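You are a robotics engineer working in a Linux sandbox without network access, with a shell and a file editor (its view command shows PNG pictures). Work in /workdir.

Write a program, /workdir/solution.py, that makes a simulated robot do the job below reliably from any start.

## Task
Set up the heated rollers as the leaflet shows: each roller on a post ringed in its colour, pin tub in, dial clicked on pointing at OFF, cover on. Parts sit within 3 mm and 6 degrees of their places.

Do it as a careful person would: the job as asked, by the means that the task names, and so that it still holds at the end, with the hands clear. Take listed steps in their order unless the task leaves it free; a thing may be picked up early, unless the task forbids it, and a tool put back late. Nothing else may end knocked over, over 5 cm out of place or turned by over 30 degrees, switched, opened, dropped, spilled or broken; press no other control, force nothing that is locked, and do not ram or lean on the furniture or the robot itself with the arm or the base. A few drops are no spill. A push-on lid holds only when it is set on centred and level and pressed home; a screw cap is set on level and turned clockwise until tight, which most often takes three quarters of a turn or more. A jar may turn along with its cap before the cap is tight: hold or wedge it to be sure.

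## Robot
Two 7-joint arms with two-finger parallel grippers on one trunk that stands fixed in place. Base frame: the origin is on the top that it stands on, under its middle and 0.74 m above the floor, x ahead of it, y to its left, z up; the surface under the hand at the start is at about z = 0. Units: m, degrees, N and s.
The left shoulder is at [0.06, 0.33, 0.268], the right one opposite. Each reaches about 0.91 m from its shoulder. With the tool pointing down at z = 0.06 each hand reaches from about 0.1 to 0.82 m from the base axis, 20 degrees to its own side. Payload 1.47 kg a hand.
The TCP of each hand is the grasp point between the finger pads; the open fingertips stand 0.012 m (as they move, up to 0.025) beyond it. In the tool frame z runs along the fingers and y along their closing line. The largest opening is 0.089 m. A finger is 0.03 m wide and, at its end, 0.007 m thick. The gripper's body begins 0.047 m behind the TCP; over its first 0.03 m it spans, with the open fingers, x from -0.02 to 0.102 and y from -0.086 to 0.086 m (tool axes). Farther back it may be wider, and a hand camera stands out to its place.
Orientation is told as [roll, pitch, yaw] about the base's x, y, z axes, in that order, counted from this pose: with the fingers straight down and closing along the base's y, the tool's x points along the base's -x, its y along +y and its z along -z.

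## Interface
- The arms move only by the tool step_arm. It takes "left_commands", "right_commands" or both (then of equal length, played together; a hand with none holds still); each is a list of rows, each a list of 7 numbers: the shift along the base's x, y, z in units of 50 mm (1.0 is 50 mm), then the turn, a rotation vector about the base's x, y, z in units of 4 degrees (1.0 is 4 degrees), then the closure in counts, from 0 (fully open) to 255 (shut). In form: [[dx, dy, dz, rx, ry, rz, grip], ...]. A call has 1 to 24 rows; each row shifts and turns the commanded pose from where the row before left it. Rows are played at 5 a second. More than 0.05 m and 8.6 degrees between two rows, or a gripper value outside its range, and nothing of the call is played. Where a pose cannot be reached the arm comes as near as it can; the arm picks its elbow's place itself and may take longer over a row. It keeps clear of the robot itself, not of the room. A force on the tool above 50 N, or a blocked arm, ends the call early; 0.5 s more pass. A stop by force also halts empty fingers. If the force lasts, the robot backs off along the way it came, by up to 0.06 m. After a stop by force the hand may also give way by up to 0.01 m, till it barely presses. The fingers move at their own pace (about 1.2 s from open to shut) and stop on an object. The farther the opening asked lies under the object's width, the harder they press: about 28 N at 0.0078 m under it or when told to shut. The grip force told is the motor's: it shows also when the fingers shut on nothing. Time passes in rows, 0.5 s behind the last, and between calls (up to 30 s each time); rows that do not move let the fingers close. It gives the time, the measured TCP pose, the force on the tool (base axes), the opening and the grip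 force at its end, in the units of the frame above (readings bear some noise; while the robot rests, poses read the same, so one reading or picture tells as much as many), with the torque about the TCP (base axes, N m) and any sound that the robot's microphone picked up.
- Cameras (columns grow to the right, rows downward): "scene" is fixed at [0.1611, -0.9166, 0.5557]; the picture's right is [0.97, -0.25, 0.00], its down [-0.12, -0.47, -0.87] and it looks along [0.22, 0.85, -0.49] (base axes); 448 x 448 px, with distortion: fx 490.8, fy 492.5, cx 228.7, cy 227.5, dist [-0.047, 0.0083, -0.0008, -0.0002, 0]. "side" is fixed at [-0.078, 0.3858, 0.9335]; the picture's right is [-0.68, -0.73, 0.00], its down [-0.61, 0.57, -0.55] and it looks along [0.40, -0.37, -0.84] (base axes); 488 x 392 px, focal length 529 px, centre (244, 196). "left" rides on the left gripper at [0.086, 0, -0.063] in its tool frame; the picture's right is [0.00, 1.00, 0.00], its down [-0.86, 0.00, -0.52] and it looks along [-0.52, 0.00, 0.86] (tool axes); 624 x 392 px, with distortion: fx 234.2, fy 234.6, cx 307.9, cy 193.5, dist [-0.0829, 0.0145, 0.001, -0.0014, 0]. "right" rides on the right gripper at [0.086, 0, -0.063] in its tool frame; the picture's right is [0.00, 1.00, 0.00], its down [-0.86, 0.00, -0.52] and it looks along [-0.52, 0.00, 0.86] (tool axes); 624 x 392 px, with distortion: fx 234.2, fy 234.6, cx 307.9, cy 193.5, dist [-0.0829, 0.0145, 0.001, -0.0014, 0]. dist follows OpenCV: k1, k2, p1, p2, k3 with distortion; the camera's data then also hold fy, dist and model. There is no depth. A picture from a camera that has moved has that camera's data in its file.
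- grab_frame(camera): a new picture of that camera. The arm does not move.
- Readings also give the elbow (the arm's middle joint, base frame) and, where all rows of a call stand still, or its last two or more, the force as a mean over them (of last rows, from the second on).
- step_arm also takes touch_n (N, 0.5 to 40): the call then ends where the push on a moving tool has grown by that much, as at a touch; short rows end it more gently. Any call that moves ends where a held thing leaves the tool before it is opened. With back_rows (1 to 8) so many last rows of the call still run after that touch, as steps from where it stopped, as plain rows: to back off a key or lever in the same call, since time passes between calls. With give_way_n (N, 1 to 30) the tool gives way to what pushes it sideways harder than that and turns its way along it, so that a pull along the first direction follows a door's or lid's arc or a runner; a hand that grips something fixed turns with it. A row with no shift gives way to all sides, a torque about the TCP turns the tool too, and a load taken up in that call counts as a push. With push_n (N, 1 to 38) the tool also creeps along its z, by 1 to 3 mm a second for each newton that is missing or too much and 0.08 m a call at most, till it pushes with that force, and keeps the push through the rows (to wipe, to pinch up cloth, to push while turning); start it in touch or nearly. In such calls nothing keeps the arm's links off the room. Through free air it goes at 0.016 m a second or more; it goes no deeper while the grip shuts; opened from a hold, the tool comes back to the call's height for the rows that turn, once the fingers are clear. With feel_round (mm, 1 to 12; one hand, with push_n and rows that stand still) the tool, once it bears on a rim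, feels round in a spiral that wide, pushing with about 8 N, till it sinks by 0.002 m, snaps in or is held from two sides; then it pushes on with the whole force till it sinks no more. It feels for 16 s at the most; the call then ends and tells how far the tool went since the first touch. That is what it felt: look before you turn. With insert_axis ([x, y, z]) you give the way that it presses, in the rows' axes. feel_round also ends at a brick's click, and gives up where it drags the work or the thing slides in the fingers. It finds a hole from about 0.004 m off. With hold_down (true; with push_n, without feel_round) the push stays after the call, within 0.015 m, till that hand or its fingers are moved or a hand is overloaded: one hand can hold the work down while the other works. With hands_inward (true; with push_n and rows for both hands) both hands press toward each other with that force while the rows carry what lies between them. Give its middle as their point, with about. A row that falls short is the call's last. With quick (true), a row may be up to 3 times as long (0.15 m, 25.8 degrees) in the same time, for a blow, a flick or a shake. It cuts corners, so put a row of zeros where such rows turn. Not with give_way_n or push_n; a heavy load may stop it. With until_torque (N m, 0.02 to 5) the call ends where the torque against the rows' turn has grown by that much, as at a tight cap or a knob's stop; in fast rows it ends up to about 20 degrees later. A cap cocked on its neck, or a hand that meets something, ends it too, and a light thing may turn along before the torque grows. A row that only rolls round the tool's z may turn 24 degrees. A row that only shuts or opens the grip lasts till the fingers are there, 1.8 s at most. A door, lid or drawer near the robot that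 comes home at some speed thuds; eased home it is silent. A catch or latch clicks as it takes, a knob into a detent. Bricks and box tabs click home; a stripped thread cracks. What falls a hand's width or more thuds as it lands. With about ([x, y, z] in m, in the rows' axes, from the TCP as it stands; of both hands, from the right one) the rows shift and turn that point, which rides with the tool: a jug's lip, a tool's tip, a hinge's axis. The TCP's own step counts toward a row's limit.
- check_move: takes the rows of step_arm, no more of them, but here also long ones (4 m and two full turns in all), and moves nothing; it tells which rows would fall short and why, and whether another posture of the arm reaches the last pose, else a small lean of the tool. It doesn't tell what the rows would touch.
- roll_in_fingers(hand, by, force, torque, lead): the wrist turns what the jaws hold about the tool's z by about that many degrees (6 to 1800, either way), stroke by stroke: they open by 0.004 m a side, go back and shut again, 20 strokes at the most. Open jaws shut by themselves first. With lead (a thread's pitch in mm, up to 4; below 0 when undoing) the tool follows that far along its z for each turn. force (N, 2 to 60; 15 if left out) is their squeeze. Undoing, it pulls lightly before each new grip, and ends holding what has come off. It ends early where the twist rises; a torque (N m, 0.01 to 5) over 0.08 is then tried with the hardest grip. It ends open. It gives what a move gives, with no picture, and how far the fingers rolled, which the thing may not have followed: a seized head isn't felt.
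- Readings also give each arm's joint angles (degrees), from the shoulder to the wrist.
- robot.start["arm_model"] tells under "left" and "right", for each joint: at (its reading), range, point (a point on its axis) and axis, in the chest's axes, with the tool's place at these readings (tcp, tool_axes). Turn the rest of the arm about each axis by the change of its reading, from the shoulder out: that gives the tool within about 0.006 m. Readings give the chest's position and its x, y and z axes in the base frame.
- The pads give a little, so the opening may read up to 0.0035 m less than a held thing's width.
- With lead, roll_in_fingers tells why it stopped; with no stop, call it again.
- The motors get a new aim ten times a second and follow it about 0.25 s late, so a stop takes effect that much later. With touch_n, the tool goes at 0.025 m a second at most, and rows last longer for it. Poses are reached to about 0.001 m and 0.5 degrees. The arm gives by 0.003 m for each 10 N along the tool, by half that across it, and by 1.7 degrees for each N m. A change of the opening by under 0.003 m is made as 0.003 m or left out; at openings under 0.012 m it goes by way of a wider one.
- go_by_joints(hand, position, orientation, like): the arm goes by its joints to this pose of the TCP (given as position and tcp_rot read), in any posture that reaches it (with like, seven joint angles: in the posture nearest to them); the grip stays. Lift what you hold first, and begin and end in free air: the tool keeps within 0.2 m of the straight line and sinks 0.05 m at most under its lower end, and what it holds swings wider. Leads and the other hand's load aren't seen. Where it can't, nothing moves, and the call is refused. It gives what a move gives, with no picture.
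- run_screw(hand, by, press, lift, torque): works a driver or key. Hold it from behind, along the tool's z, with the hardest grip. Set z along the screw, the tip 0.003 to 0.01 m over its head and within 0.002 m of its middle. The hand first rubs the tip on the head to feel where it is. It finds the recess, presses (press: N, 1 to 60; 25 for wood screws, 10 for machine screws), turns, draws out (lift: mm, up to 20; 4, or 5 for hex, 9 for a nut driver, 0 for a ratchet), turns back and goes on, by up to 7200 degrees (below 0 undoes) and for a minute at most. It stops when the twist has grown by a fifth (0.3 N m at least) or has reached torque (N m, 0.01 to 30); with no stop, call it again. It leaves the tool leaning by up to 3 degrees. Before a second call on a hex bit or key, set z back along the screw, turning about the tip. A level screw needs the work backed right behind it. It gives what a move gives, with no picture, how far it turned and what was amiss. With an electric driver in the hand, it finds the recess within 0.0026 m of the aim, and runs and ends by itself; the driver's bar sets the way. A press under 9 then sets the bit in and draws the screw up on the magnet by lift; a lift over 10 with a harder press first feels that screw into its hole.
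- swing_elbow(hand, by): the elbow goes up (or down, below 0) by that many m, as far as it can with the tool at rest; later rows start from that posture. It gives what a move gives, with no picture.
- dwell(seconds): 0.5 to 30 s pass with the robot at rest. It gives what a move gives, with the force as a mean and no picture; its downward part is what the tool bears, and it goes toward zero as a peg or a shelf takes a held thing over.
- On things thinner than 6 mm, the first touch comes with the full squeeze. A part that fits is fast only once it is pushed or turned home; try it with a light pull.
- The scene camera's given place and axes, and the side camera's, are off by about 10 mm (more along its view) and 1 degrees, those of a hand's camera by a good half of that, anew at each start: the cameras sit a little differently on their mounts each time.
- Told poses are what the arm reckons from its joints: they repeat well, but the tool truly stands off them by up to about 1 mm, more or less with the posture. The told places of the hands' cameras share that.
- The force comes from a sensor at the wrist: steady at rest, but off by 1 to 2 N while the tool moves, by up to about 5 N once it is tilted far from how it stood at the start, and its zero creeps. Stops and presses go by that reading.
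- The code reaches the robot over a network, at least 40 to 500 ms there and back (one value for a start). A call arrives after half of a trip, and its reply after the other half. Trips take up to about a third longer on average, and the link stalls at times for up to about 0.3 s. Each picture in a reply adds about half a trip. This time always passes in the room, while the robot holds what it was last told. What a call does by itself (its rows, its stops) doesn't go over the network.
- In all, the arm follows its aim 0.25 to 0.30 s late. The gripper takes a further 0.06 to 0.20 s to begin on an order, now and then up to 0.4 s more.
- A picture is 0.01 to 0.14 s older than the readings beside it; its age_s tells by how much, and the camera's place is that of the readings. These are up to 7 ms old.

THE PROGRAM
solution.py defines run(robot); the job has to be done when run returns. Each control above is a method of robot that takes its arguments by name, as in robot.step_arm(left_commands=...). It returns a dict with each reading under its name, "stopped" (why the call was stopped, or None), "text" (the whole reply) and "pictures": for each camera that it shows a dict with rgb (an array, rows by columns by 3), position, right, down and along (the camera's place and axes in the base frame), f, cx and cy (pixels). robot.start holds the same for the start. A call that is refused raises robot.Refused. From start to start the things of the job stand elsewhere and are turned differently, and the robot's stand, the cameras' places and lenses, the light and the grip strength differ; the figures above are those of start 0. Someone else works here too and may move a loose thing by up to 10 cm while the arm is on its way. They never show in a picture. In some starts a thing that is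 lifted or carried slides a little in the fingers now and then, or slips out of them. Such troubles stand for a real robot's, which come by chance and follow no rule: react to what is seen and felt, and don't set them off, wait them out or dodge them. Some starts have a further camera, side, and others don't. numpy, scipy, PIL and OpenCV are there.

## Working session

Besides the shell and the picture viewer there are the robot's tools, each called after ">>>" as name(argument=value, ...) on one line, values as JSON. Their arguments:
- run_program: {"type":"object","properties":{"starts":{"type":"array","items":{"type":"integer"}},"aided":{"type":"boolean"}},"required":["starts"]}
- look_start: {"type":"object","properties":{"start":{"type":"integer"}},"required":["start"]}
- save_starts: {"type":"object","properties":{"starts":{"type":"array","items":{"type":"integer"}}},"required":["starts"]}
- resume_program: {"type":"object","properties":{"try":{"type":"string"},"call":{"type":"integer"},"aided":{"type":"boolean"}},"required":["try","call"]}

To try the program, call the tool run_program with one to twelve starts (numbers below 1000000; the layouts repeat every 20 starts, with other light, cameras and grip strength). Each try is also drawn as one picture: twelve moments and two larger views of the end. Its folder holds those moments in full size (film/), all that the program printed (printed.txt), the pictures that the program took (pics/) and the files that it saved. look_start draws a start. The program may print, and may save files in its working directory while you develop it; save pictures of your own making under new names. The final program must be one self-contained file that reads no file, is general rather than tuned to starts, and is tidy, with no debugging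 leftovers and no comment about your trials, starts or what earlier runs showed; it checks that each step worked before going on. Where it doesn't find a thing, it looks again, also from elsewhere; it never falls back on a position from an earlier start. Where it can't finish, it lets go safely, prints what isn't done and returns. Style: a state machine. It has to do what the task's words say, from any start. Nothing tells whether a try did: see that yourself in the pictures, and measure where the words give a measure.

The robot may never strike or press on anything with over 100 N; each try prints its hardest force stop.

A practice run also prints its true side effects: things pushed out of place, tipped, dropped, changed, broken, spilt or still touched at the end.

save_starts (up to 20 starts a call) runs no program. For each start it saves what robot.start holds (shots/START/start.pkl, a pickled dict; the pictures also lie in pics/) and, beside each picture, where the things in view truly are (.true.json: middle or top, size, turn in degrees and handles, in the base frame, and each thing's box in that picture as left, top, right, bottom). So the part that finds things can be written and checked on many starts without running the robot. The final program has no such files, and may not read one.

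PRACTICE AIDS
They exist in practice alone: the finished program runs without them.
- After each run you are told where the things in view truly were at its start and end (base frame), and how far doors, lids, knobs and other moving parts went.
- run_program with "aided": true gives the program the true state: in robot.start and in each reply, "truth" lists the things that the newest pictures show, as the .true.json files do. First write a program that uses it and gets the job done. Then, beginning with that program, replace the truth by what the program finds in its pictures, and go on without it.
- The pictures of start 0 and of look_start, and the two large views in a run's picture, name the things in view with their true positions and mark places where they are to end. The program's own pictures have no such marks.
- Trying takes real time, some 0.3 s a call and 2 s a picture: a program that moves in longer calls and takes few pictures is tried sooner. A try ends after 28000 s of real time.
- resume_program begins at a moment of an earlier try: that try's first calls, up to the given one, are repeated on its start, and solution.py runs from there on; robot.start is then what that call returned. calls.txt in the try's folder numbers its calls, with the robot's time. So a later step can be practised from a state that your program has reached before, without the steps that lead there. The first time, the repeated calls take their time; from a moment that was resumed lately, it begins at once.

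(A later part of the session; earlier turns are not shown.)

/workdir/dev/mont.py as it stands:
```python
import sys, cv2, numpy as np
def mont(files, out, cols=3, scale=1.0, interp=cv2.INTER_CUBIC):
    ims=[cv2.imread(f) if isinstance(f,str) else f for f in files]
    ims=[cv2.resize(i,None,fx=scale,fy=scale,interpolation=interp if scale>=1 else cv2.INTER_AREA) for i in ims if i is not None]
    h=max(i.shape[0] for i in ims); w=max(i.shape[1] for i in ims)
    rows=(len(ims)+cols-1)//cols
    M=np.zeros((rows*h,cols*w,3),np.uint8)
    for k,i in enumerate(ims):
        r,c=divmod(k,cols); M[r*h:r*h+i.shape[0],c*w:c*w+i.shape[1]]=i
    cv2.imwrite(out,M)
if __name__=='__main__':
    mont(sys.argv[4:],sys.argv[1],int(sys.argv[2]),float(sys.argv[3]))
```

View /workdir/view/a.png

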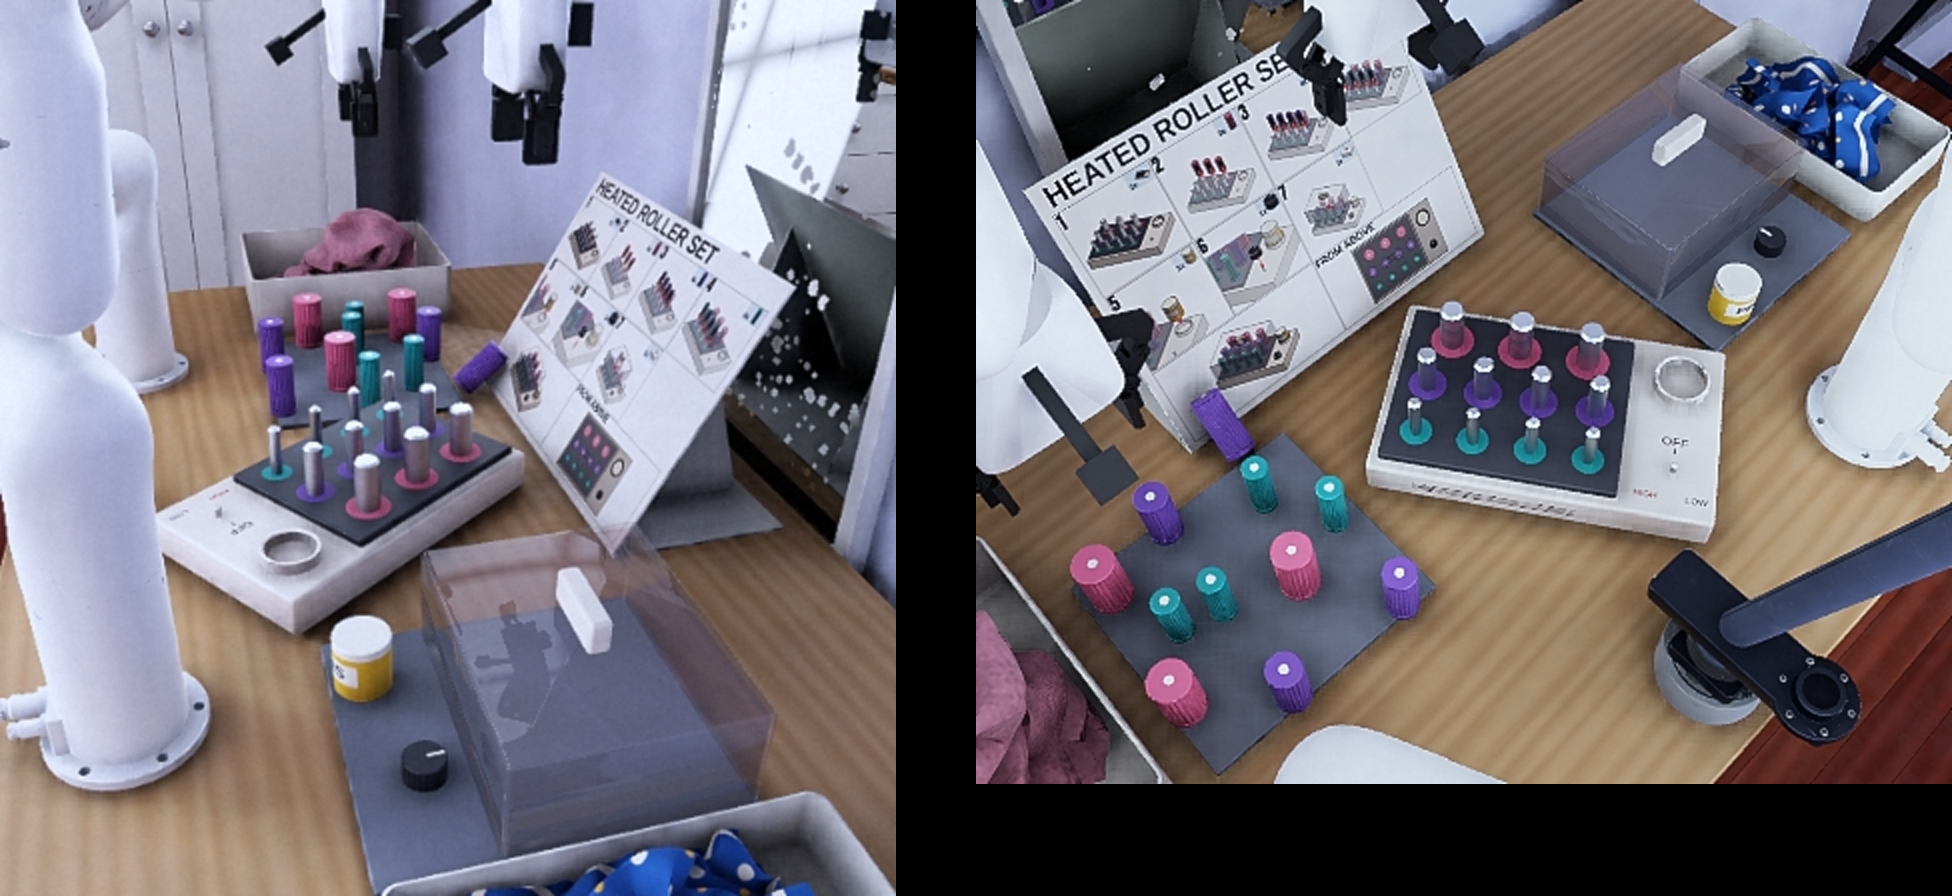

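View /workdir/view/b.png

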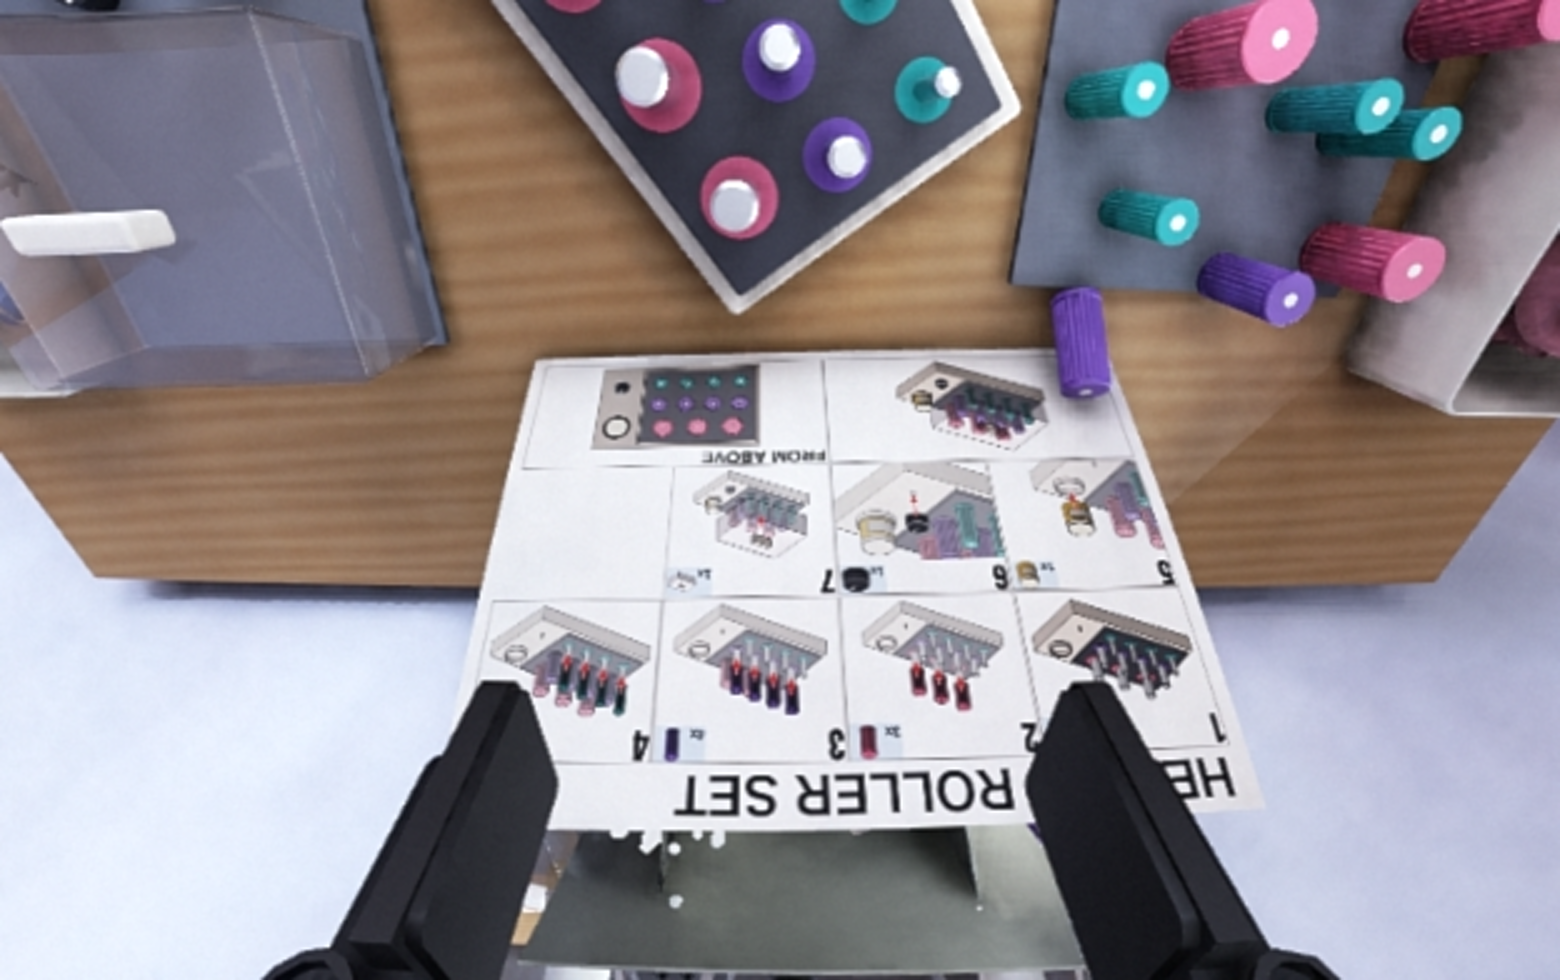

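```bash
cd /workdir; python3 - <<'E'
import json,glob,pickle
from collections import Counter
for s in range(20):
    th=json.load(open(f'/workdir/shots/{s}/pics/000_scene.true.json'))['things']
    d=pickle.load(open(f'shots/{s}/start.pkl','rb'))
    print('== start',s, len(th), list(d['pictures']), d['left_position'], d['right_position'], d['left_tcp_rot'], d['right_tcp_rot'],d['chest position'])
    for t in th:
        if 'hair' not in t['name'] or t.get('tilt') or 'yaw' not in t:
            print('    ',{k:v for k,v in t.items() if k not in('box',)})
    print('    ',dict(Counter((t['name'].replace(' hair roller',''),tuple(t['size'])) for t in th if 'hair' in t['name'])))
E
```

```text
== start 0 16 ['scene', 'right', 'left', 'side'] [0.3658, 0.3286, 0.3171] [0.4623, -0.0335, 0.363] [0.2, 0.1, -0.1] [0.0, -0.1, 0.0] [-0.0001, 0.0, 0.268]
     {'name': 'roller heater', 'centre': [0.275, -0.077, 0.051], 'size': [0.335, 0.205, 0.102], 'yaw': -144.0, 'tilt': 0, 'foot_top_z': [0.0, 0.102]}
     {'name': 'purple hair roller', 'centre': [0.487, 0.172, 0.035], 'size': [0.032, 0.032, 0.068], 'yaw': 5.0, 'tilt': 48, 'foot_top_z': [-0.001, 0.07]}
     {'name': 'pin tub', 'centre': [0.245, -0.331, 0.033], 'size': [0.048, 0.048, 0.05], 'yaw': -90.0, 'tilt': 0, 'foot_top_z': [0.008, 0.058]}
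     {'name': 'roller cover', 'centre': [0.399, -0.401, 0.065], 'size': [0.24, 0.19, 0.113], 'yaw': -90.0, 'tilt': 0, 'foot_top_z': [0.008, 0.121]}
     {'name': 'heat dial', 'centre': [0.271, -0.436, 0.017], 'size': [0.034, 0.033, 0.018], 'yaw': -87.0, 'tilt': 0, 'foot_top_z': [0.008, 0.026]}
     {'name': 'roller set leaflet', 'centre': [0.601, 0.001, 0.133], 'size': [0.42, 0.193, 0.265], 'yaw': -88.0, 'tilt': 0, 'foot_top_z': [0.0, 0.265]}
     {('pink', (0.038, 0.038, 0.068)): 3, ('purple', (0.032, 0.032, 0.068)): 4, ('teal', (0.025, 0.025, 0.068)): 4}
== start 1 16 ['scene', 'right', 'left', 'side'] [0.2713, 0.6702, 0.2805] [0.3807, -0.0914, 0.3246] [0.0, 0.0, 0.1] [0.0, 0.0, 0.0] [0.0002, -0.0002, 0.268]
     {'name': 'roller heater', 'centre': [0.343, -0.087, 0.051], 'size': [0.335, 0.205, 0.102], 'yaw': -87.0, 'tilt': 0, 'foot_top_z': [0.0, 0.102]}
     {'name': 'teal hair roller', 'centre': [0.32, 0.103, 0.033], 'size': [0.025, 0.025, 0.068], 'yaw': 115.0, 'tilt': 42, 'foot_top_z': [-0.003, 0.069]}
     {'name': 'pin tub', 'centre': [0.245, -0.331, 0.033], 'size': [0.048, 0.048, 0.05], 'yaw': -90.0, 'tilt': 0, 'foot_top_z': [0.008, 0.058]}
     {'name': 'roller cover', 'centre': [0.399, -0.401, 0.065], 'size': [0.24, 0.19, 0.113], 'yaw': -90.0, 'tilt': 0, 'foot_top_z': [0.008, 0.121]}
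     {'name': 'heat dial', 'centre': [0.266, -0.447, 0.017], 'size': [0.034, 0.033, 0.018], 'yaw': 161.0, 'tilt': 0, 'foot_top_z': [0.008, 0.026]}
     {'name': 'pink t-shirt', 'centre': [0.387, 0.531, 0.047], 'corners': [[0.287, 0.446, 0.006], [0.463, 0.468, 0.065], [0.459, 0.621, 0.007], [0.24, 0.595, 0.011]], 'top_z': 0.143, 'own_corners': [[0.379, 0.625, 0.008], [0.407, 0.521, 0.006], [0.258, 0.611, 0.016], [0.447, 0.6, 0.005]], 'lies_open': 0.12, 'neck': [0.355, 0.421, 0.008]}
     {('pink', (0.038, 0.038, 0.068)): 3, ('purple', (0.032, 0.032, 0.068)): 4, ('teal', (0.025, 0.025, 0.068)): 4}
== start 2 16 ['scene', 'right', 'left', 'side'] [0.3975, 0.4302, 0.3336] [0.4627, 0.0023, 0.2755] [-0.1, 0.0, 0.0] [0.0, 0.0, 0.0] [-0.0001, -0.0002, 0.2681]
     {'name': 'roller heater', 'centre': [0.283, -0.063, 0.051], 'size': [0.335, 0.205, 0.102], 'yaw': 167.0, 'tilt': 0, 'foot_top_z': [0.0, 0.102]}
     {'name': 'pink hair roller', 'centre': [0.188, 0.397, 0.019], 'size': [0.038, 0.038, 0.068], 'yaw': 72.0, 'tilt': 90, 'foot_top_z': [-0.008, 0.045]}
     {'name': 'purple hair roller', 'centre': [0.184, 0.145, 0.016], 'size': [0.032, 0.032, 0.068], 'yaw': -89.0, 'tilt': 89, 'foot_top_z': [-0.005, 0.036]}
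     {'name': 'teal hair roller', 'centre': [0.319, 0.388, 0.04], 'size': [0.025, 0.025, 0.068], 'yaw': -92.0, 'tilt': 11, 'foot_top_z': [0.004, 0.076]}
     {'name': 'pin tub', 'centre': [0.233, -0.279, 0.033], 'size': [0.048, 0.048, 0.05], 'yaw': -97.0, 'tilt': 0, 'foot_top_z': [0.008, 0.058]}
     {'name': 'roller cover', 'centre': [0.392, -0.394, 0.065], 'size': [0.24, 0.19, 0.113], 'yaw': -91.0, 'tilt': 0, 'foot_top_z': [0.008, 0.121]}
     {'name': 'heat dial', 'centre': [0.258, -0.42, 0.017], 'size': [0.034, 0.033, 0.018], 'yaw': 53.0, 'tilt': 0, 'foot_top_z': [0.008, 0.026]}
     {'name': 'roller set leaflet', 'centre': [0.62, -0.117, 0.133], 'size': [0.42, 0.193, 0.265], 'yaw': -90.0, 'tilt': 0, 'foot_top_z': [0.0, 0.265]}
     {('pink', (0.038, 0.038, 0.068)): 3, ('purple', (0.032, 0.032, 0.068)): 4, ('teal', (0.025, 0.025, 0.068)): 4}
== start 3 16 ['scene', 'right', 'left', 'side'] [0.4224, 0.189, 0.2933] [0.3653, -0.1402, 0.3275] [0.0, 0.0, 0.0] [0.0, 0.0, 0.0] [-0.0001, 0.0, 0.2678]
     {'name': 'roller heater', 'centre': [0.262, -0.154, 0.051], 'size': [0.335, 0.205, 0.102], 'yaw': -4.0, 'tilt': 0, 'foot_top_z': [0.0, 0.102]}
     {'name': 'pink hair roller', 'centre': [0.178, 0.252, 0.019], 'size': [0.038, 0.038, 0.068], 'yaw': -91.0, 'tilt': 89, 'foot_top_z': [-0.006, 0.043]}
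     {'name': 'pin tub', 'centre': [0.243, -0.457, 0.033], 'size': [0.048, 0.048, 0.05], 'yaw': -168.0, 'tilt': 0, 'foot_top_z': [0.008, 0.058]}
     {'name': 'roller cover', 'centre': [0.399, -0.501, 0.065], 'size': [0.24, 0.19, 0.113], 'yaw': -90.0, 'tilt': 0, 'foot_top_z': [0.008, 0.121]}
     {'name': 'heat dial', 'centre': [0.267, -0.56, 0.017], 'size': [0.034, 0.033, 0.018], 'yaw': -56.0, 'tilt': 0, 'foot_top_z': [0.008, 0.026]}
     {'name': 'roller board', 'centre': [0.34, 0.151, 0.004], 'size': [0.25, 0.23, 0.008], 'yaw': -90.0, 'tilt': 0, 'foot_top_z': [0.0, 0.008]}
     {('pink', (0.038, 0.038, 0.068)): 3, ('purple', (0.032, 0.032, 0.068)): 4, ('teal', (0.025, 0.025, 0.068)): 4}
== start 4 16 ['scene', 'right', 'left', 'side'] [0.3373, 0.1994, 0.3552] [0.3783, -0.1005, 0.3255] [0.0, 0.0, -0.1] [0.0, 0.0, 0.0] [-0.0001, -0.0001, 0.268]
     {'name': 'roller heater', 'centre': [0.275, -0.138, 0.051], 'size': [0.335, 0.205, 0.102], 'yaw': 0.0, 'tilt': 0, 'foot_top_z': [0.0, 0.102]}
     {'name': 'pink hair roller', 'centre': [0.499, 0.291, 0.019], 'size': [0.038, 0.038, 0.068], 'yaw': 88.0, 'tilt': 89, 'foot_top_z': [-0.006, 0.043]}
     {'name': 'pink hair roller', 'centre': [0.189, 0.281, 0.019], 'size': [0.038, 0.038, 0.068], 'yaw': -84.0, 'tilt': 90, 'foot_top_z': [-0.008, 0.045]}
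     {'name': 'pin tub', 'centre': [0.244, -0.396, 0.033], 'size': [0.048, 0.048, 0.05], 'yaw': -172.0, 'tilt': 0, 'foot_top_z': [0.008, 0.058]}
     {'name': 'roller cover', 'centre': [0.399, -0.451, 0.065], 'size': [0.24, 0.19, 0.113], 'yaw': -90.0, 'tilt': 0, 'foot_top_z': [0.008, 0.121]}
     {'name': 'heat dial', 'centre': [0.236, -0.555, 0.017], 'size': [0.034, 0.033, 0.018], 'yaw': 116.0, 'tilt': 0, 'foot_top_z': [0.008, 0.026]}
     {'name': 'roller set leaflet', 'centre': [0.595, -0.06, 0.133], 'size': [0.42, 0.193, 0.265], 'yaw': -96.0, 'tilt': 0, 'foot_top_z': [0.0, 0.265]}
     {('pink', (0.038, 0.038, 0.068)): 3, ('purple', (0.032, 0.032, 0.068)): 4, ('teal', (0.025, 0.025, 0.068)): 4}
== start 5 16 ['scene', 'right', 'left', 'side'] [0.3222, 0.632, 0.259] [0.3776, -0.1028, 0.3232] [-0.2, 0.1, 0.1] [0.0, 0.1, -0.1] [-0.0001, 0.0001, 0.2679]
     {'name': 'roller heater', 'centre': [0.282, -0.145, 0.051], 'size': [0.335, 0.205, 0.102], 'yaw': -7.0, 'tilt': 0, 'foot_top_z': [0.0, 0.102]}
     {'name': 'pink hair roller', 'centre': [0.191, 0.33, 0.019], 'size': [0.038, 0.038, 0.068], 'yaw': 69.0, 'tilt': 89, 'foot_top_z': [-0.006, 0.043]}
     {'name': 'purple hair roller', 'centre': [0.491, 0.232, 0.016], 'size': [0.032, 0.032, 0.068], 'yaw': -90.0, 'tilt': 90, 'foot_top_z': [-0.007, 0.038]}
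     {'name': 'purple hair roller', 'centre': [0.492, 0.115, 0.016], 'size': [0.032, 0.032, 0.068], 'yaw': -89.0, 'tilt': 89, 'foot_top_z': [-0.007, 0.038]}
     {'name': 'pin tub', 'centre': [0.245, -0.381, 0.033], 'size': [0.048, 0.048, 0.05], 'yaw': -90.0, 'tilt': 0, 'foot_top_z': [0.008, 0.058]}
     {'name': 'roller cover', 'centre': [0.399, -0.451, 0.065], 'size': [0.24, 0.19, 0.113], 'yaw': -90.0, 'tilt': 0, 'foot_top_z': [0.008, 0.121]}
     {'name': 'heat dial', 'centre': [0.211, -0.551, 0.015], 'size': [0.034, 0.033, 0.018], 'yaw': 90.0, 'tilt': 26, 'foot_top_z': [0.0, 0.031]}
     {'name': 'pink t-shirt', 'centre': [0.386, 0.504, 0.048], 'corners': [[0.344, 0.361, 0.016], [0.485, 0.451, 0.012], [0.419, 0.599, 0.107], [0.231, 0.516, 0.012]], 'top_z': 0.154, 'own_corners': [[0.378, 0.576, 0.007], [0.412, 0.476, 0.005], [0.244, 0.538, 0.017], [0.447, 0.552, 0.005]], 'lies_open': 0.13, 'neck': [0.369, 0.368, 0.007]}
     {('pink', (0.038, 0.038, 0.068)): 3, ('purple', (0.032, 0.032, 0.068)): 4, ('teal', (0.025, 0.025, 0.068)): 4}
== start 6 16 ['scene', 'right', 'left', 'side'] [0.3789, 0.2657, 0.3418] [0.4604, -0.047, 0.267] [0.0, 0.0, -0.1] [0.0, 0.0, -0.1] [-0.0, -0.0001, 0.268]
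     {'name': 'roller heater', 'centre': [0.326, -0.076, 0.051], 'size': [0.335, 0.205, 0.102], 'yaw': 79.0, 'tilt': 0, 'foot_top_z': [0.0, 0.102]}
     {'name': 'teal hair roller', 'centre': [0.374, 0.386, 0.041], 'size': [0.025, 0.025, 0.068], 'yaw': 177.0, 'tilt': 16, 'foot_top_z': [0.004, 0.077]}
     {'name': 'pin tub', 'centre': [0.245, -0.331, 0.033], 'size': [0.048, 0.048, 0.05], 'yaw': -90.0, 'tilt': 0, 'foot_top_z': [0.008, 0.058]}
     {'name': 'roller cover', 'centre': [0.399, -0.401, 0.065], 'size': [0.24, 0.19, 0.113], 'yaw': -90.0, 'tilt': 0, 'foot_top_z': [0.008, 0.121]}
     {'name': 'heat dial', 'centre': [0.231, -0.485, 0.017], 'size': [0.034, 0.033, 0.018], 'yaw': -98.0, 'tilt': 0, 'foot_top_z': [0.008, 0.026]}
     {'name': 'roller set leaflet', 'centre': [0.596, 0.026, 0.133], 'size': [0.42, 0.193, 0.265], 'yaw': -85.0, 'tilt': 0, 'foot_top_z': [0.0, 0.265]}
     {('pink', (0.038, 0.038, 0.068)): 3, ('purple', (0.032, 0.032, 0.068)): 4, ('teal', (0.025, 0.025, 0.068)): 4}
== start 7 16 ['scene', 'right', 'left', 'side'] [0.3714, 0.5228, 0.3263] [0.4629, 0.0066, 0.2962] [-0.1, 0.0, -0.1] [0.0, 0.0, -0.1] [-0.0, -0.0002, 0.268]
     {'name': 'roller heater', 'centre': [0.256, 0.04, 0.051], 'size': [0.335, 0.205, 0.102], 'yaw': -90.0, 'tilt': 0, 'foot_top_z': [0.0, 0.102]}
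     {'name': 'pin tub', 'centre': [0.208, -0.186, 0.031], 'size': [0.048, 0.048, 0.05], 'yaw': -110.0, 'tilt': 21, 'foot_top_z': [-0.003, 0.066]}
     {'name': 'roller cover', 'centre': [0.399, -0.301, 0.065], 'size': [0.24, 0.19, 0.113], 'yaw': -90.0, 'tilt': 0, 'foot_top_z': [0.008, 0.121]}
     {'name': 'heat dial', 'centre': [0.26, -0.365, 0.017], 'size': [0.034, 0.033, 0.018], 'yaw': -164.0, 'tilt': 0, 'foot_top_z': [0.008, 0.026]}
     {'name': 'roller set leaflet', 'centre': [0.602, 0.06, 0.133], 'size': [0.42, 0.193, 0.265], 'yaw': -85.0, 'tilt': 0, 'foot_top_z': [0.0, 0.265]}
     {('pink', (0.038, 0.038, 0.068)): 3, ('purple', (0.032, 0.032, 0.068)): 4, ('teal', (0.025, 0.025, 0.068)): 4}
== start 8 16 ['scene', 'right', 'left', 'side'] [0.4375, 0.1513, 0.2642] [0.3432, -0.187, 0.3444] [-0.1, -0.1, -0.1] [-0.2, 0.0, 0.1] [-0.0001, 0.0001, 0.268]
     {'name': 'roller heater', 'centre': [0.338, -0.185, 0.051], 'size': [0.335, 0.205, 0.102], 'yaw': -88.0, 'tilt': 0, 'foot_top_z': [0.0, 0.102]}
     {'name': 'purple hair roller', 'centre': [0.496, 0.199, 0.016], 'size': [0.032, 0.032, 0.068], 'yaw': -100.0, 'tilt': 90, 'foot_top_z': [-0.002, 0.034]}
     {'name': 'purple hair roller', 'centre': [0.191, 0.197, 0.016], 'size': [0.032, 0.032, 0.068], 'yaw': 90.0, 'tilt': 89, 'foot_top_z': [-0.001, 0.032]}
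     {'name': 'pin tub', 'centre': [0.24, -0.476, 0.033], 'size': [0.048, 0.048, 0.05], 'yaw': -78.0, 'tilt': 0, 'foot_top_z': [0.008, 0.058]}
     {'name': 'roller cover', 'centre': [0.399, -0.501, 0.065], 'size': [0.24, 0.19, 0.113], 'yaw': -90.0, 'tilt': 0, 'foot_top_z': [0.008, 0.121]}
     {'name': 'heat dial', 'centre': [0.241, -0.557, 0.017], 'size': [0.034, 0.033, 0.018], 'yaw': 18.0, 'tilt': 0, 'foot_top_z': [0.008, 0.026]}
     {'name': 'roller board', 'centre': [0.34, 0.151, 0.004], 'size': [0.25, 0.23, 0.008], 'yaw': -90.0, 'tilt': 0, 'foot_top_z': [0.0, 0.008]}
     {('pink', (0.038, 0.038, 0.068)): 3, ('purple', (0.032, 0.032, 0.068)): 4, ('teal', (0.025, 0.025, 0.068)): 4}
== start 9 16 ['scene', 'right', 'left', 'side'] [0.4034, 0.3492, 0.3158] [0.3865, -0.0657, 0.3521] [0.0, 0.0, 0.0] [0.0, -0.1, -0.1] [-0.0002, -0.0, 0.268]
     {'name': 'roller heater', 'centre': [0.297, -0.096, 0.051], 'size': [0.335, 0.205, 0.102], 'yaw': -165.0, 'tilt': 0, 'foot_top_z': [0.0, 0.102]}
     {'name': 'teal hair roller', 'centre': [0.311, 0.086, 0.012], 'size': [0.025, 0.025, 0.068], 'yaw': -177.0, 'tilt': 89, 'foot_top_z': [-0.004, 0.028]}
     {'name': 'pin tub', 'centre': [0.245, -0.331, 0.033], 'size': [0.048, 0.048, 0.05], 'yaw': -90.0, 'tilt': 0, 'foot_top_z': [0.008, 0.058]}
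     {'name': 'roller cover', 'centre': [0.399, -0.401, 0.065], 'size': [0.24, 0.19, 0.113], 'yaw': -90.0, 'tilt': 0, 'foot_top_z': [0.008, 0.121]}
     {'name': 'heat dial', 'centre': [0.236, -0.479, 0.017], 'size': [0.034, 0.033, 0.018], 'yaw': 48.0, 'tilt': 0, 'foot_top_z': [0.008, 0.026]}
     {'name': 'pink t-shirt', 'centre': [0.388, 0.531, 0.048], 'corners': [[0.287, 0.446, 0.006], [0.463, 0.468, 0.065], [0.459, 0.621, 0.007], [0.24, 0.596, 0.011]], 'top_z': 0.148, 'own_corners': [[0.379, 0.625, 0.008], [0.407, 0.521, 0.006], [0.259, 0.612, 0.016], [0.447, 0.6, 0.005]], 'lies_open': 0.12, 'neck': [0.355, 0.421, 0.008]}
     {('pink', (0.038, 0.038, 0.068)): 3, ('purple', (0.032, 0.032, 0.068)): 4, ('teal', (0.025, 0.025, 0.068)): 4}
== start 10 16 ['scene', 'right', 'left', 'side'] [0.3933, 0.2437, 0.3486] [0.4907, -0.0887, 0.3331] [0.0, -0.1, 0.0] [0.0, 0.1, 0.0] [0.0001, 0.0, 0.268]
     {'name': 'roller heater', 'centre': [0.29, -0.125, 0.051], 'size': [0.335, 0.205, 0.102], 'yaw': -90.0, 'tilt': 0, 'foot_top_z': [0.0, 0.102]}
     {'name': 'pink hair roller', 'centre': [0.442, 0.313, 0.019], 'size': [0.038, 0.038, 0.068], 'yaw': 98.0, 'tilt': 89, 'foot_top_z': [-0.006, 0.043]}
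     {'name': 'purple hair roller', 'centre': [0.134, 0.086, 0.016], 'size': [0.032, 0.032, 0.068], 'yaw': 92.0, 'tilt': 89, 'foot_top_z': [-0.005, 0.036]}
     {'name': 'teal hair roller', 'centre': [0.283, 0.059, 0.038], 'size': [0.025, 0.025, 0.068], 'yaw': -41.0, 'tilt': 30, 'foot_top_z': [-0.001, 0.076]}
     {'name': 'pin tub', 'centre': [0.194, -0.365, 0.033], 'size': [0.048, 0.048, 0.05], 'yaw': -3.0, 'tilt': 0, 'foot_top_z': [0.008, 0.058]}
     {'name': 'roller cover', 'centre': [0.349, -0.451, 0.065], 'size': [0.24, 0.19, 0.113], 'yaw': -90.0, 'tilt': 0, 'foot_top_z': [0.008, 0.121]}
     {'name': 'heat dial', 'centre': [0.212, -0.493, 0.017], 'size': [0.034, 0.033, 0.018], 'yaw': -57.0, 'tilt': 0, 'foot_top_z': [0.008, 0.026]}
     {'name': 'roller set leaflet', 'centre': [0.552, -0.075, 0.133], 'size': [0.42, 0.193, 0.265], 'yaw': -93.0, 'tilt': 0, 'foot_top_z': [0.0, 0.265]}
     {('pink', (0.038, 0.038, 0.068)): 3, ('purple', (0.032, 0.032, 0.068)): 4, ('teal', (0.025, 0.025, 0.068)): 4}
== start 11 16 ['scene', 'right', 'left', 'side'] [0.4382, 0.3052, 0.261] [0.4622, -0.0045, 0.2976] [0.0, 0.0, 0.0] [0.1, 0.0, 0.1] [-0.0001, -0.0002, 0.2681]
     {'name': 'roller heater', 'centre': [0.295, -0.092, 0.051], 'size': [0.335, 0.205, 0.102], 'yaw': -14.0, 'tilt': 0, 'foot_top_z': [0.0, 0.102]}
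     {'name': 'purple hair roller', 'centre': [0.183, 0.291, 0.016], 'size': [0.032, 0.032, 0.068], 'yaw': 88.0, 'tilt': 89, 'foot_top_z': [-0.007, 0.038]}
     {'name': 'teal hair roller', 'centre': [0.351, 0.09, 0.012], 'size': [0.025, 0.025, 0.068], 'yaw': -3.0, 'tilt': 89, 'foot_top_z': [-0.001, 0.025]}
     {'name': 'pin tub', 'centre': [0.254, -0.286, 0.033], 'size': [0.048, 0.048, 0.05], 'yaw': -11.0, 'tilt': 0, 'foot_top_z': [0.008, 0.058]}
     {'name': 'roller cover', 'centre': [0.429, -0.414, 0.065], 'size': [0.24, 0.19, 0.113], 'yaw': 9.0, 'tilt': 0, 'foot_top_z': [0.008, 0.121]}
     {'name': 'heat dial', 'centre': [0.252, -0.367, 0.017], 'size': [0.034, 0.033, 0.018], 'yaw': -91.0, 'tilt': 0, 'foot_top_z': [0.008, 0.026]}
     {'name': 'roller set leaflet', 'centre': [0.61, -0.075, 0.133], 'size': [0.42, 0.193, 0.265], 'yaw': -90.0, 'tilt': 0, 'foot_top_z': [0.0, 0.265]}
     {('pink', (0.038, 0.038, 0.068)): 3, ('purple', (0.032, 0.032, 0.068)): 4, ('teal', (0.025, 0.025, 0.068)): 4}
== start 12 16 ['scene', 'right', 'left', 'side'] [0.338, 0.1975, 0.3649] [0.3802, -0.0952, 0.3564] [0.0, 0.0, -0.1] [0.1, -0.2, 0.1] [0.0001, 0.0001, 0.2679]
     {'name': 'roller heater', 'centre': [0.34, -0.128, 0.051], 'size': [0.335, 0.205, 0.102], 'yaw': -95.0, 'tilt': 0, 'foot_top_z': [0.0, 0.102]}
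     {'name': 'purple hair roller', 'centre': [0.499, 0.085, 0.016], 'size': [0.032, 0.032, 0.068], 'yaw': -90.0, 'tilt': 89, 'foot_top_z': [-0.007, 0.038]}
     {'name': 'pin tub', 'centre': [0.245, -0.386, 0.033], 'size': [0.048, 0.048, 0.05], 'yaw': -90.0, 'tilt': 0, 'foot_top_z': [0.008, 0.058]}
     {'name': 'roller cover', 'centre': [0.399, -0.458, 0.065], 'size': [0.24, 0.19, 0.113], 'yaw': -90.0, 'tilt': 0, 'foot_top_z': [0.008, 0.121]}
     {'name': 'heat dial', 'centre': [0.26, -0.486, 0.017], 'size': [0.034, 0.033, 0.018], 'yaw': -98.0, 'tilt': 0, 'foot_top_z': [0.008, 0.026]}
     {'name': 'roller board', 'centre': [0.34, 0.201, 0.004], 'size': [0.25, 0.23, 0.008], 'yaw': -90.0, 'tilt': 0, 'foot_top_z': [0.0, 0.008]}
     {('pink', (0.038, 0.038, 0.068)): 3, ('purple', (0.032, 0.032, 0.068)): 4, ('teal', (0.025, 0.025, 0.068)): 4}
== start 13 16 ['scene', 'right', 'left', 'side'] [0.4793, 0.4606, 0.3173] [0.4624, -0.0194, 0.2627] [0.0, 0.0, 0.0] [0.0, 0.0, -0.1] [0.0001, -0.0, 0.268]
     {'name': 'roller heater', 'centre': [0.282, -0.067, 0.051], 'size': [0.335, 0.205, 0.102], 'yaw': 3.0, 'tilt': 0, 'foot_top_z': [0.0, 0.102]}
     {'name': 'teal hair roller', 'centre': [0.498, 0.227, 0.012], 'size': [0.025, 0.025, 0.068], 'yaw': 93.0, 'tilt': 90, 'foot_top_z': [-0.006, 0.03]}
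     {'name': 'pin tub', 'centre': [0.236, -0.363, 0.033], 'size': [0.048, 0.048, 0.05], 'yaw': 171.0, 'tilt': 0, 'foot_top_z': [0.008, 0.058]}
     {'name': 'roller cover', 'centre': [0.399, -0.401, 0.065], 'size': [0.24, 0.19, 0.113], 'yaw': -90.0, 'tilt': 0, 'foot_top_z': [0.008, 0.121]}
     {'name': 'heat dial', 'centre': [0.272, -0.456, 0.017], 'size': [0.034, 0.033, 0.018], 'yaw': -8.0, 'tilt': 0, 'foot_top_z': [0.008, 0.026]}
     {'name': 'roller set leaflet', 'centre': [0.613, -0.084, 0.133], 'size': [0.42, 0.193, 0.265], 'yaw': -91.0, 'tilt': 0, 'foot_top_z': [0.0, 0.265]}
     {('pink', (0.038, 0.038, 0.068)): 3, ('purple', (0.032, 0.032, 0.068)): 4, ('teal', (0.025, 0.025, 0.068)): 4}
== start 14 16 ['scene', 'right', 'left', 'side'] [0.492, 0.4478, 0.311] [0.4946, 0.0079, 0.3015] [0.0, -0.1, 0.0] [0.0, 0.0, 0.0] [-0.0001, 0.0001, 0.2679]
     {'name': 'roller heater', 'centre': [0.236, -0.073, 0.051], 'size': [0.335, 0.205, 0.102], 'yaw': -95.0, 'tilt': 0, 'foot_top_z': [0.0, 0.102]}
     {'name': 'purple hair roller', 'centre': [0.447, 0.291, 0.016], 'size': [0.032, 0.032, 0.068], 'yaw': -86.0, 'tilt': 89, 'foot_top_z': [-0.005, 0.036]}
     {'name': 'teal hair roller', 'centre': [0.289, 0.387, 0.04], 'size': [0.025, 0.025, 0.068], 'yaw': -80.0, 'tilt': 14, 'foot_top_z': [0.004, 0.077]}
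     {'name': 'pin tub', 'centre': [0.173, -0.383, 0.033], 'size': [0.048, 0.048, 0.05], 'yaw': 129.0, 'tilt': 0, 'foot_top_z': [0.008, 0.058]}
     {'name': 'roller cover', 'centre': [0.349, -0.401, 0.065], 'size': [0.24, 0.19, 0.113], 'yaw': -90.0, 'tilt': 0, 'foot_top_z': [0.008, 0.121]}
     {'name': 'heat dial', 'centre': [0.17, -0.456, 0.017], 'size': [0.034, 0.033, 0.018], 'yaw': -101.0, 'tilt': 0, 'foot_top_z': [0.008, 0.026]}
     {'name': 'roller set leaflet', 'centre': [0.558, -0.036, 0.133], 'size': [0.42, 0.193, 0.265], 'yaw': -91.0, 'tilt': 0, 'foot_top_z': [0.0, 0.265]}
     {('pink', (0.038, 0.038, 0.068)): 3, ('purple', (0.032, 0.032, 0.068)): 4, ('teal', (0.025, 0.025, 0.068)): 4}
== start 15 16 ['scene', 'right', 'left', 'side'] [0.2593, 0.6775, 0.2869] [0.4879, -0.0919, 0.2873] [0.0, 0.0, 0.0] [0.0, 0.0, 0.0] [-0.0001, 0.0002, 0.2681]
     {'name': 'roller heater', 'centre': [0.299, -0.071, 0.051], 'size': [0.335, 0.205, 0.102], 'yaw': -177.0, 'tilt': 0, 'foot_top_z': [0.0, 0.102]}
     {'name': 'purple hair roller', 'centre': [0.438, 0.077, 0.016], 'size': [0.032, 0.032, 0.068], 'yaw': -149.0, 'tilt': 90, 'foot_top_z': [-0.006, 0.038]}
     {'name': 'pin tub', 'centre': [0.223, -0.318, 0.033], 'size': [0.048, 0.048, 0.05], 'yaw': -47.0, 'tilt': 0, 'foot_top_z': [0.008, 0.058]}
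     {'name': 'roller cover', 'centre': [0.451, -0.413, 0.065], 'size': [0.24, 0.19, 0.113], 'yaw': 175.0, 'tilt': 0, 'foot_top_z': [0.008, 0.121]}
     {'name': 'heat dial', 'centre': [0.234, -0.496, 0.017], 'size': [0.034, 0.033, 0.018], 'yaw': 46.0, 'tilt': 0, 'foot_top_z': [0.008, 0.026]}
     {'name': 'roller set leaflet', 'centre': [0.603, -0.049, 0.133], 'size': [0.42, 0.193, 0.265], 'yaw': -90.0, 'tilt': 0, 'foot_top_z': [0.0, 0.265]}
     {('pink', (0.038, 0.038, 0.068)): 3, ('purple', (0.032, 0.032, 0.068)): 4, ('teal', (0.025, 0.025, 0.068)): 4}
== start 16 16 ['scene', 'right', 'left', 'side'] [0.3447, 0.3659, 0.3474] [0.5495, -0.3303, 0.216] [0.0, 0.0, 0.0] [0.0, 0.0, 0.0] [0.0, 0.0001, 0.2678]
     {'name': 'roller heater', 'centre': [0.296, 0.022, 0.051], 'size': [0.335, 0.205, 0.102], 'yaw': -83.0, 'tilt': 0, 'foot_top_z': [0.0, 0.102]}
     {'name': 'pin tub', 'centre': [0.195, -0.231, 0.033], 'size': [0.048, 0.048, 0.05], 'yaw': -90.0, 'tilt': 0, 'foot_top_z': [0.008, 0.058]}
     {'name': 'roller cover', 'centre': [0.349, -0.301, 0.065], 'size': [0.24, 0.19, 0.113], 'yaw': -90.0, 'tilt': 0, 'foot_top_z': [0.008, 0.121]}
     {'name': 'heat dial', 'centre': [0.172, -0.404, 0.017], 'size': [0.034, 0.033, 0.018], 'yaw': 149.0, 'tilt': 0, 'foot_top_z': [0.008, 0.026]}
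     {'name': 'lid board', 'centre': [0.307, -0.301, 0.004], 'size': [0.25, 0.28, 0.008], 'yaw': -90.0, 'tilt': 0, 'foot_top_z': [0.0, 0.008]}
     {('pink', (0.038, 0.038, 0.068)): 3, ('purple', (0.032, 0.032, 0.068)): 4, ('teal', (0.025, 0.025, 0.068)): 4}
== start 17 16 ['scene', 'right', 'left', 'side'] [0.379, 0.4751, 0.3453] [0.4626, 0.0155, 0.3512] [-0.1, 0.0, 0.0] [-0.1, 0.0, 0.0] [-0.0001, -0.0, 0.268]
     {'name': 'roller heater', 'centre': [0.285, 0.018, 0.051], 'size': [0.335, 0.205, 0.102], 'yaw': -96.0, 'tilt': 0, 'foot_top_z': [0.0, 0.102]}
     {'name': 'pin tub', 'centre': [0.245, -0.231, 0.033], 'size': [0.048, 0.048, 0.05], 'yaw': -90.0, 'tilt': 0, 'foot_top_z': [0.008, 0.058]}
     {'name': 'roller cover', 'centre': [0.399, -0.301, 0.065], 'size': [0.24, 0.19, 0.113], 'yaw': -90.0, 'tilt': 0, 'foot_top_z': [0.008, 0.121]}
     {'name': 'heat dial', 'centre': [0.248, -0.382, 0.017], 'size': [0.034, 0.033, 0.018], 'yaw': 154.0, 'tilt': 0, 'foot_top_z': [0.008, 0.026]}
     {'name': 'roller set leaflet', 'centre': [0.589, 0.068, 0.133], 'size': [0.42, 0.193, 0.265], 'yaw': -87.0, 'tilt': 0, 'foot_top_z': [0.0, 0.265]}
     {('pink', (0.038, 0.038, 0.068)): 3, ('purple', (0.032, 0.032, 0.068)): 4, ('teal', (0.025, 0.025, 0.068)): 4}
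== start 18 16 ['scene', 'right', 'left', 'side'] [0.4228, 0.4816, 0.2964] [0.4568, 0.0752, 0.2604] [0.0, 0.0, -0.1] [0.1, -0.1, 0.0] [0.0, -0.0001, 0.2681]
     {'name': 'roller heater', 'centre': [0.278, 0.033, 0.051], 'size': [0.335, 0.205, 0.102], 'yaw': 158.0, 'tilt': 0, 'foot_top_z': [0.0, 0.102]}
     {'name': 'purple hair roller', 'centre': [0.187, 0.284, 0.016], 'size': [0.032, 0.032, 0.068], 'yaw': -84.0, 'tilt': 89, 'foot_top_z': [-0.007, 0.038]}
     {'name': 'teal hair roller', 'centre': [0.31, 0.188, 0.012], 'size': [0.025, 0.025, 0.068], 'yaw': -177.0, 'tilt': 90, 'foot_top_z': [-0.006, 0.03]}
     {'name': 'pin tub', 'centre': [0.26, -0.179, 0.033], 'size': [0.048, 0.048, 0.05], 'yaw': 171.0, 'tilt': 0, 'foot_top_z': [0.008, 0.058]}
     {'name': 'roller cover', 'centre': [0.399, -0.301, 0.065], 'size': [0.24, 0.19, 0.113], 'yaw': -90.0, 'tilt': 0, 'foot_top_z': [0.008, 0.121]}
     {'name': 'heat dial', 'centre': [0.232, -0.271, 0.017], 'size': [0.034, 0.033, 0.018], 'yaw': 164.0, 'tilt': 0, 'foot_top_z': [0.008, 0.026]}
     {'name': 'roller set leaflet', 'centre': [0.612, 0.073, 0.133], 'size': [0.42, 0.193, 0.265], 'yaw': -89.0, 'tilt': 0, 'foot_top_z': [0.0, 0.265]}
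     {('pink', (0.038, 0.038, 0.068)): 3, ('purple', (0.032, 0.032, 0.068)): 4, ('teal', (0.025, 0.025, 0.068)): 4}
== start 19 16 ['scene', 'right', 'left', 'side'] [0.4502, 0.4823, 0.2718] [0.4628, 0.0098, 0.3448] [0.0, 0.1, 0.0] [0.0, 0.0, 0.0] [0.0002, 0.0001, 0.2678]
     {'name': 'roller heater', 'centre': [0.386, 0.026, 0.051], 'size': [0.335, 0.205, 0.102], 'yaw': 92.0, 'tilt': 0, 'foot_top_z': [0.0, 0.102]}
     {'name': 'teal hair roller', 'centre': [0.497, 0.319, 0.012], 'size': [0.025, 0.025, 0.068], 'yaw': -84.0, 'tilt': 89, 'foot_top_z': [-0.001, 0.025]}
     {'name': 'pin tub', 'centre': [0.223, -0.178, 0.033], 'size': [0.048, 0.048, 0.05], 'yaw': 149.0, 'tilt': 0, 'foot_top_z': [0.008, 0.058]}
     {'name': 'roller cover', 'centre': [0.399, -0.301, 0.065], 'size': [0.24, 0.19, 0.113], 'yaw': -90.0, 'tilt': 0, 'foot_top_z': [0.008, 0.121]}
     {'name': 'heat dial', 'centre': [0.247, -0.343, 0.017], 'size': [0.034, 0.033, 0.018], 'yaw': -43.0, 'tilt': 0, 'foot_top_z': [0.008, 0.026]}
     {'name': 'pink t-shirt', 'centre': [0.388, 0.631, 0.048], 'corners': [[0.287, 0.546, 0.006], [0.463, 0.568, 0.065], [0.459, 0.721, 0.007], [0.24, 0.696, 0.011]], 'top_z': 0.148, 'own_corners': [[0.379, 0.725, 0.008], [0.407, 0.621, 0.006], [0.259, 0.712, 0.016], [0.447, 0.7, 0.005]], 'lies_open': 0.12, 'neck': [0.355, 0.521, 0.008]}
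     {('pink', (0.038, 0.038, 0.068)): 3, ('purple', (0.032, 0.032, 0.068)): 4, ('teal', (0.025, 0.025, 0.068)): 4}
```

```bash
cd /workdir; python3 dev/mont.py view/a.png 4 1 $(for i in 0 1 2 3 4 5 6 7 8 9 10 11; do echo shots/$i/pics/000_side.png; done);  python3 dev/mont.py view/b.png 4 1 $(for i in 12 13 14 15 16 17 18 19; do echo shots/$i/pics/000_side.png; done); python3 dev/mont.py view/c.png 4 1 $(for i in 0 1 2 3 4 5 6 7 8 9 10 11; do echo shots/$i/pics/000_scene.png; done)
```

```text
(no output)
```

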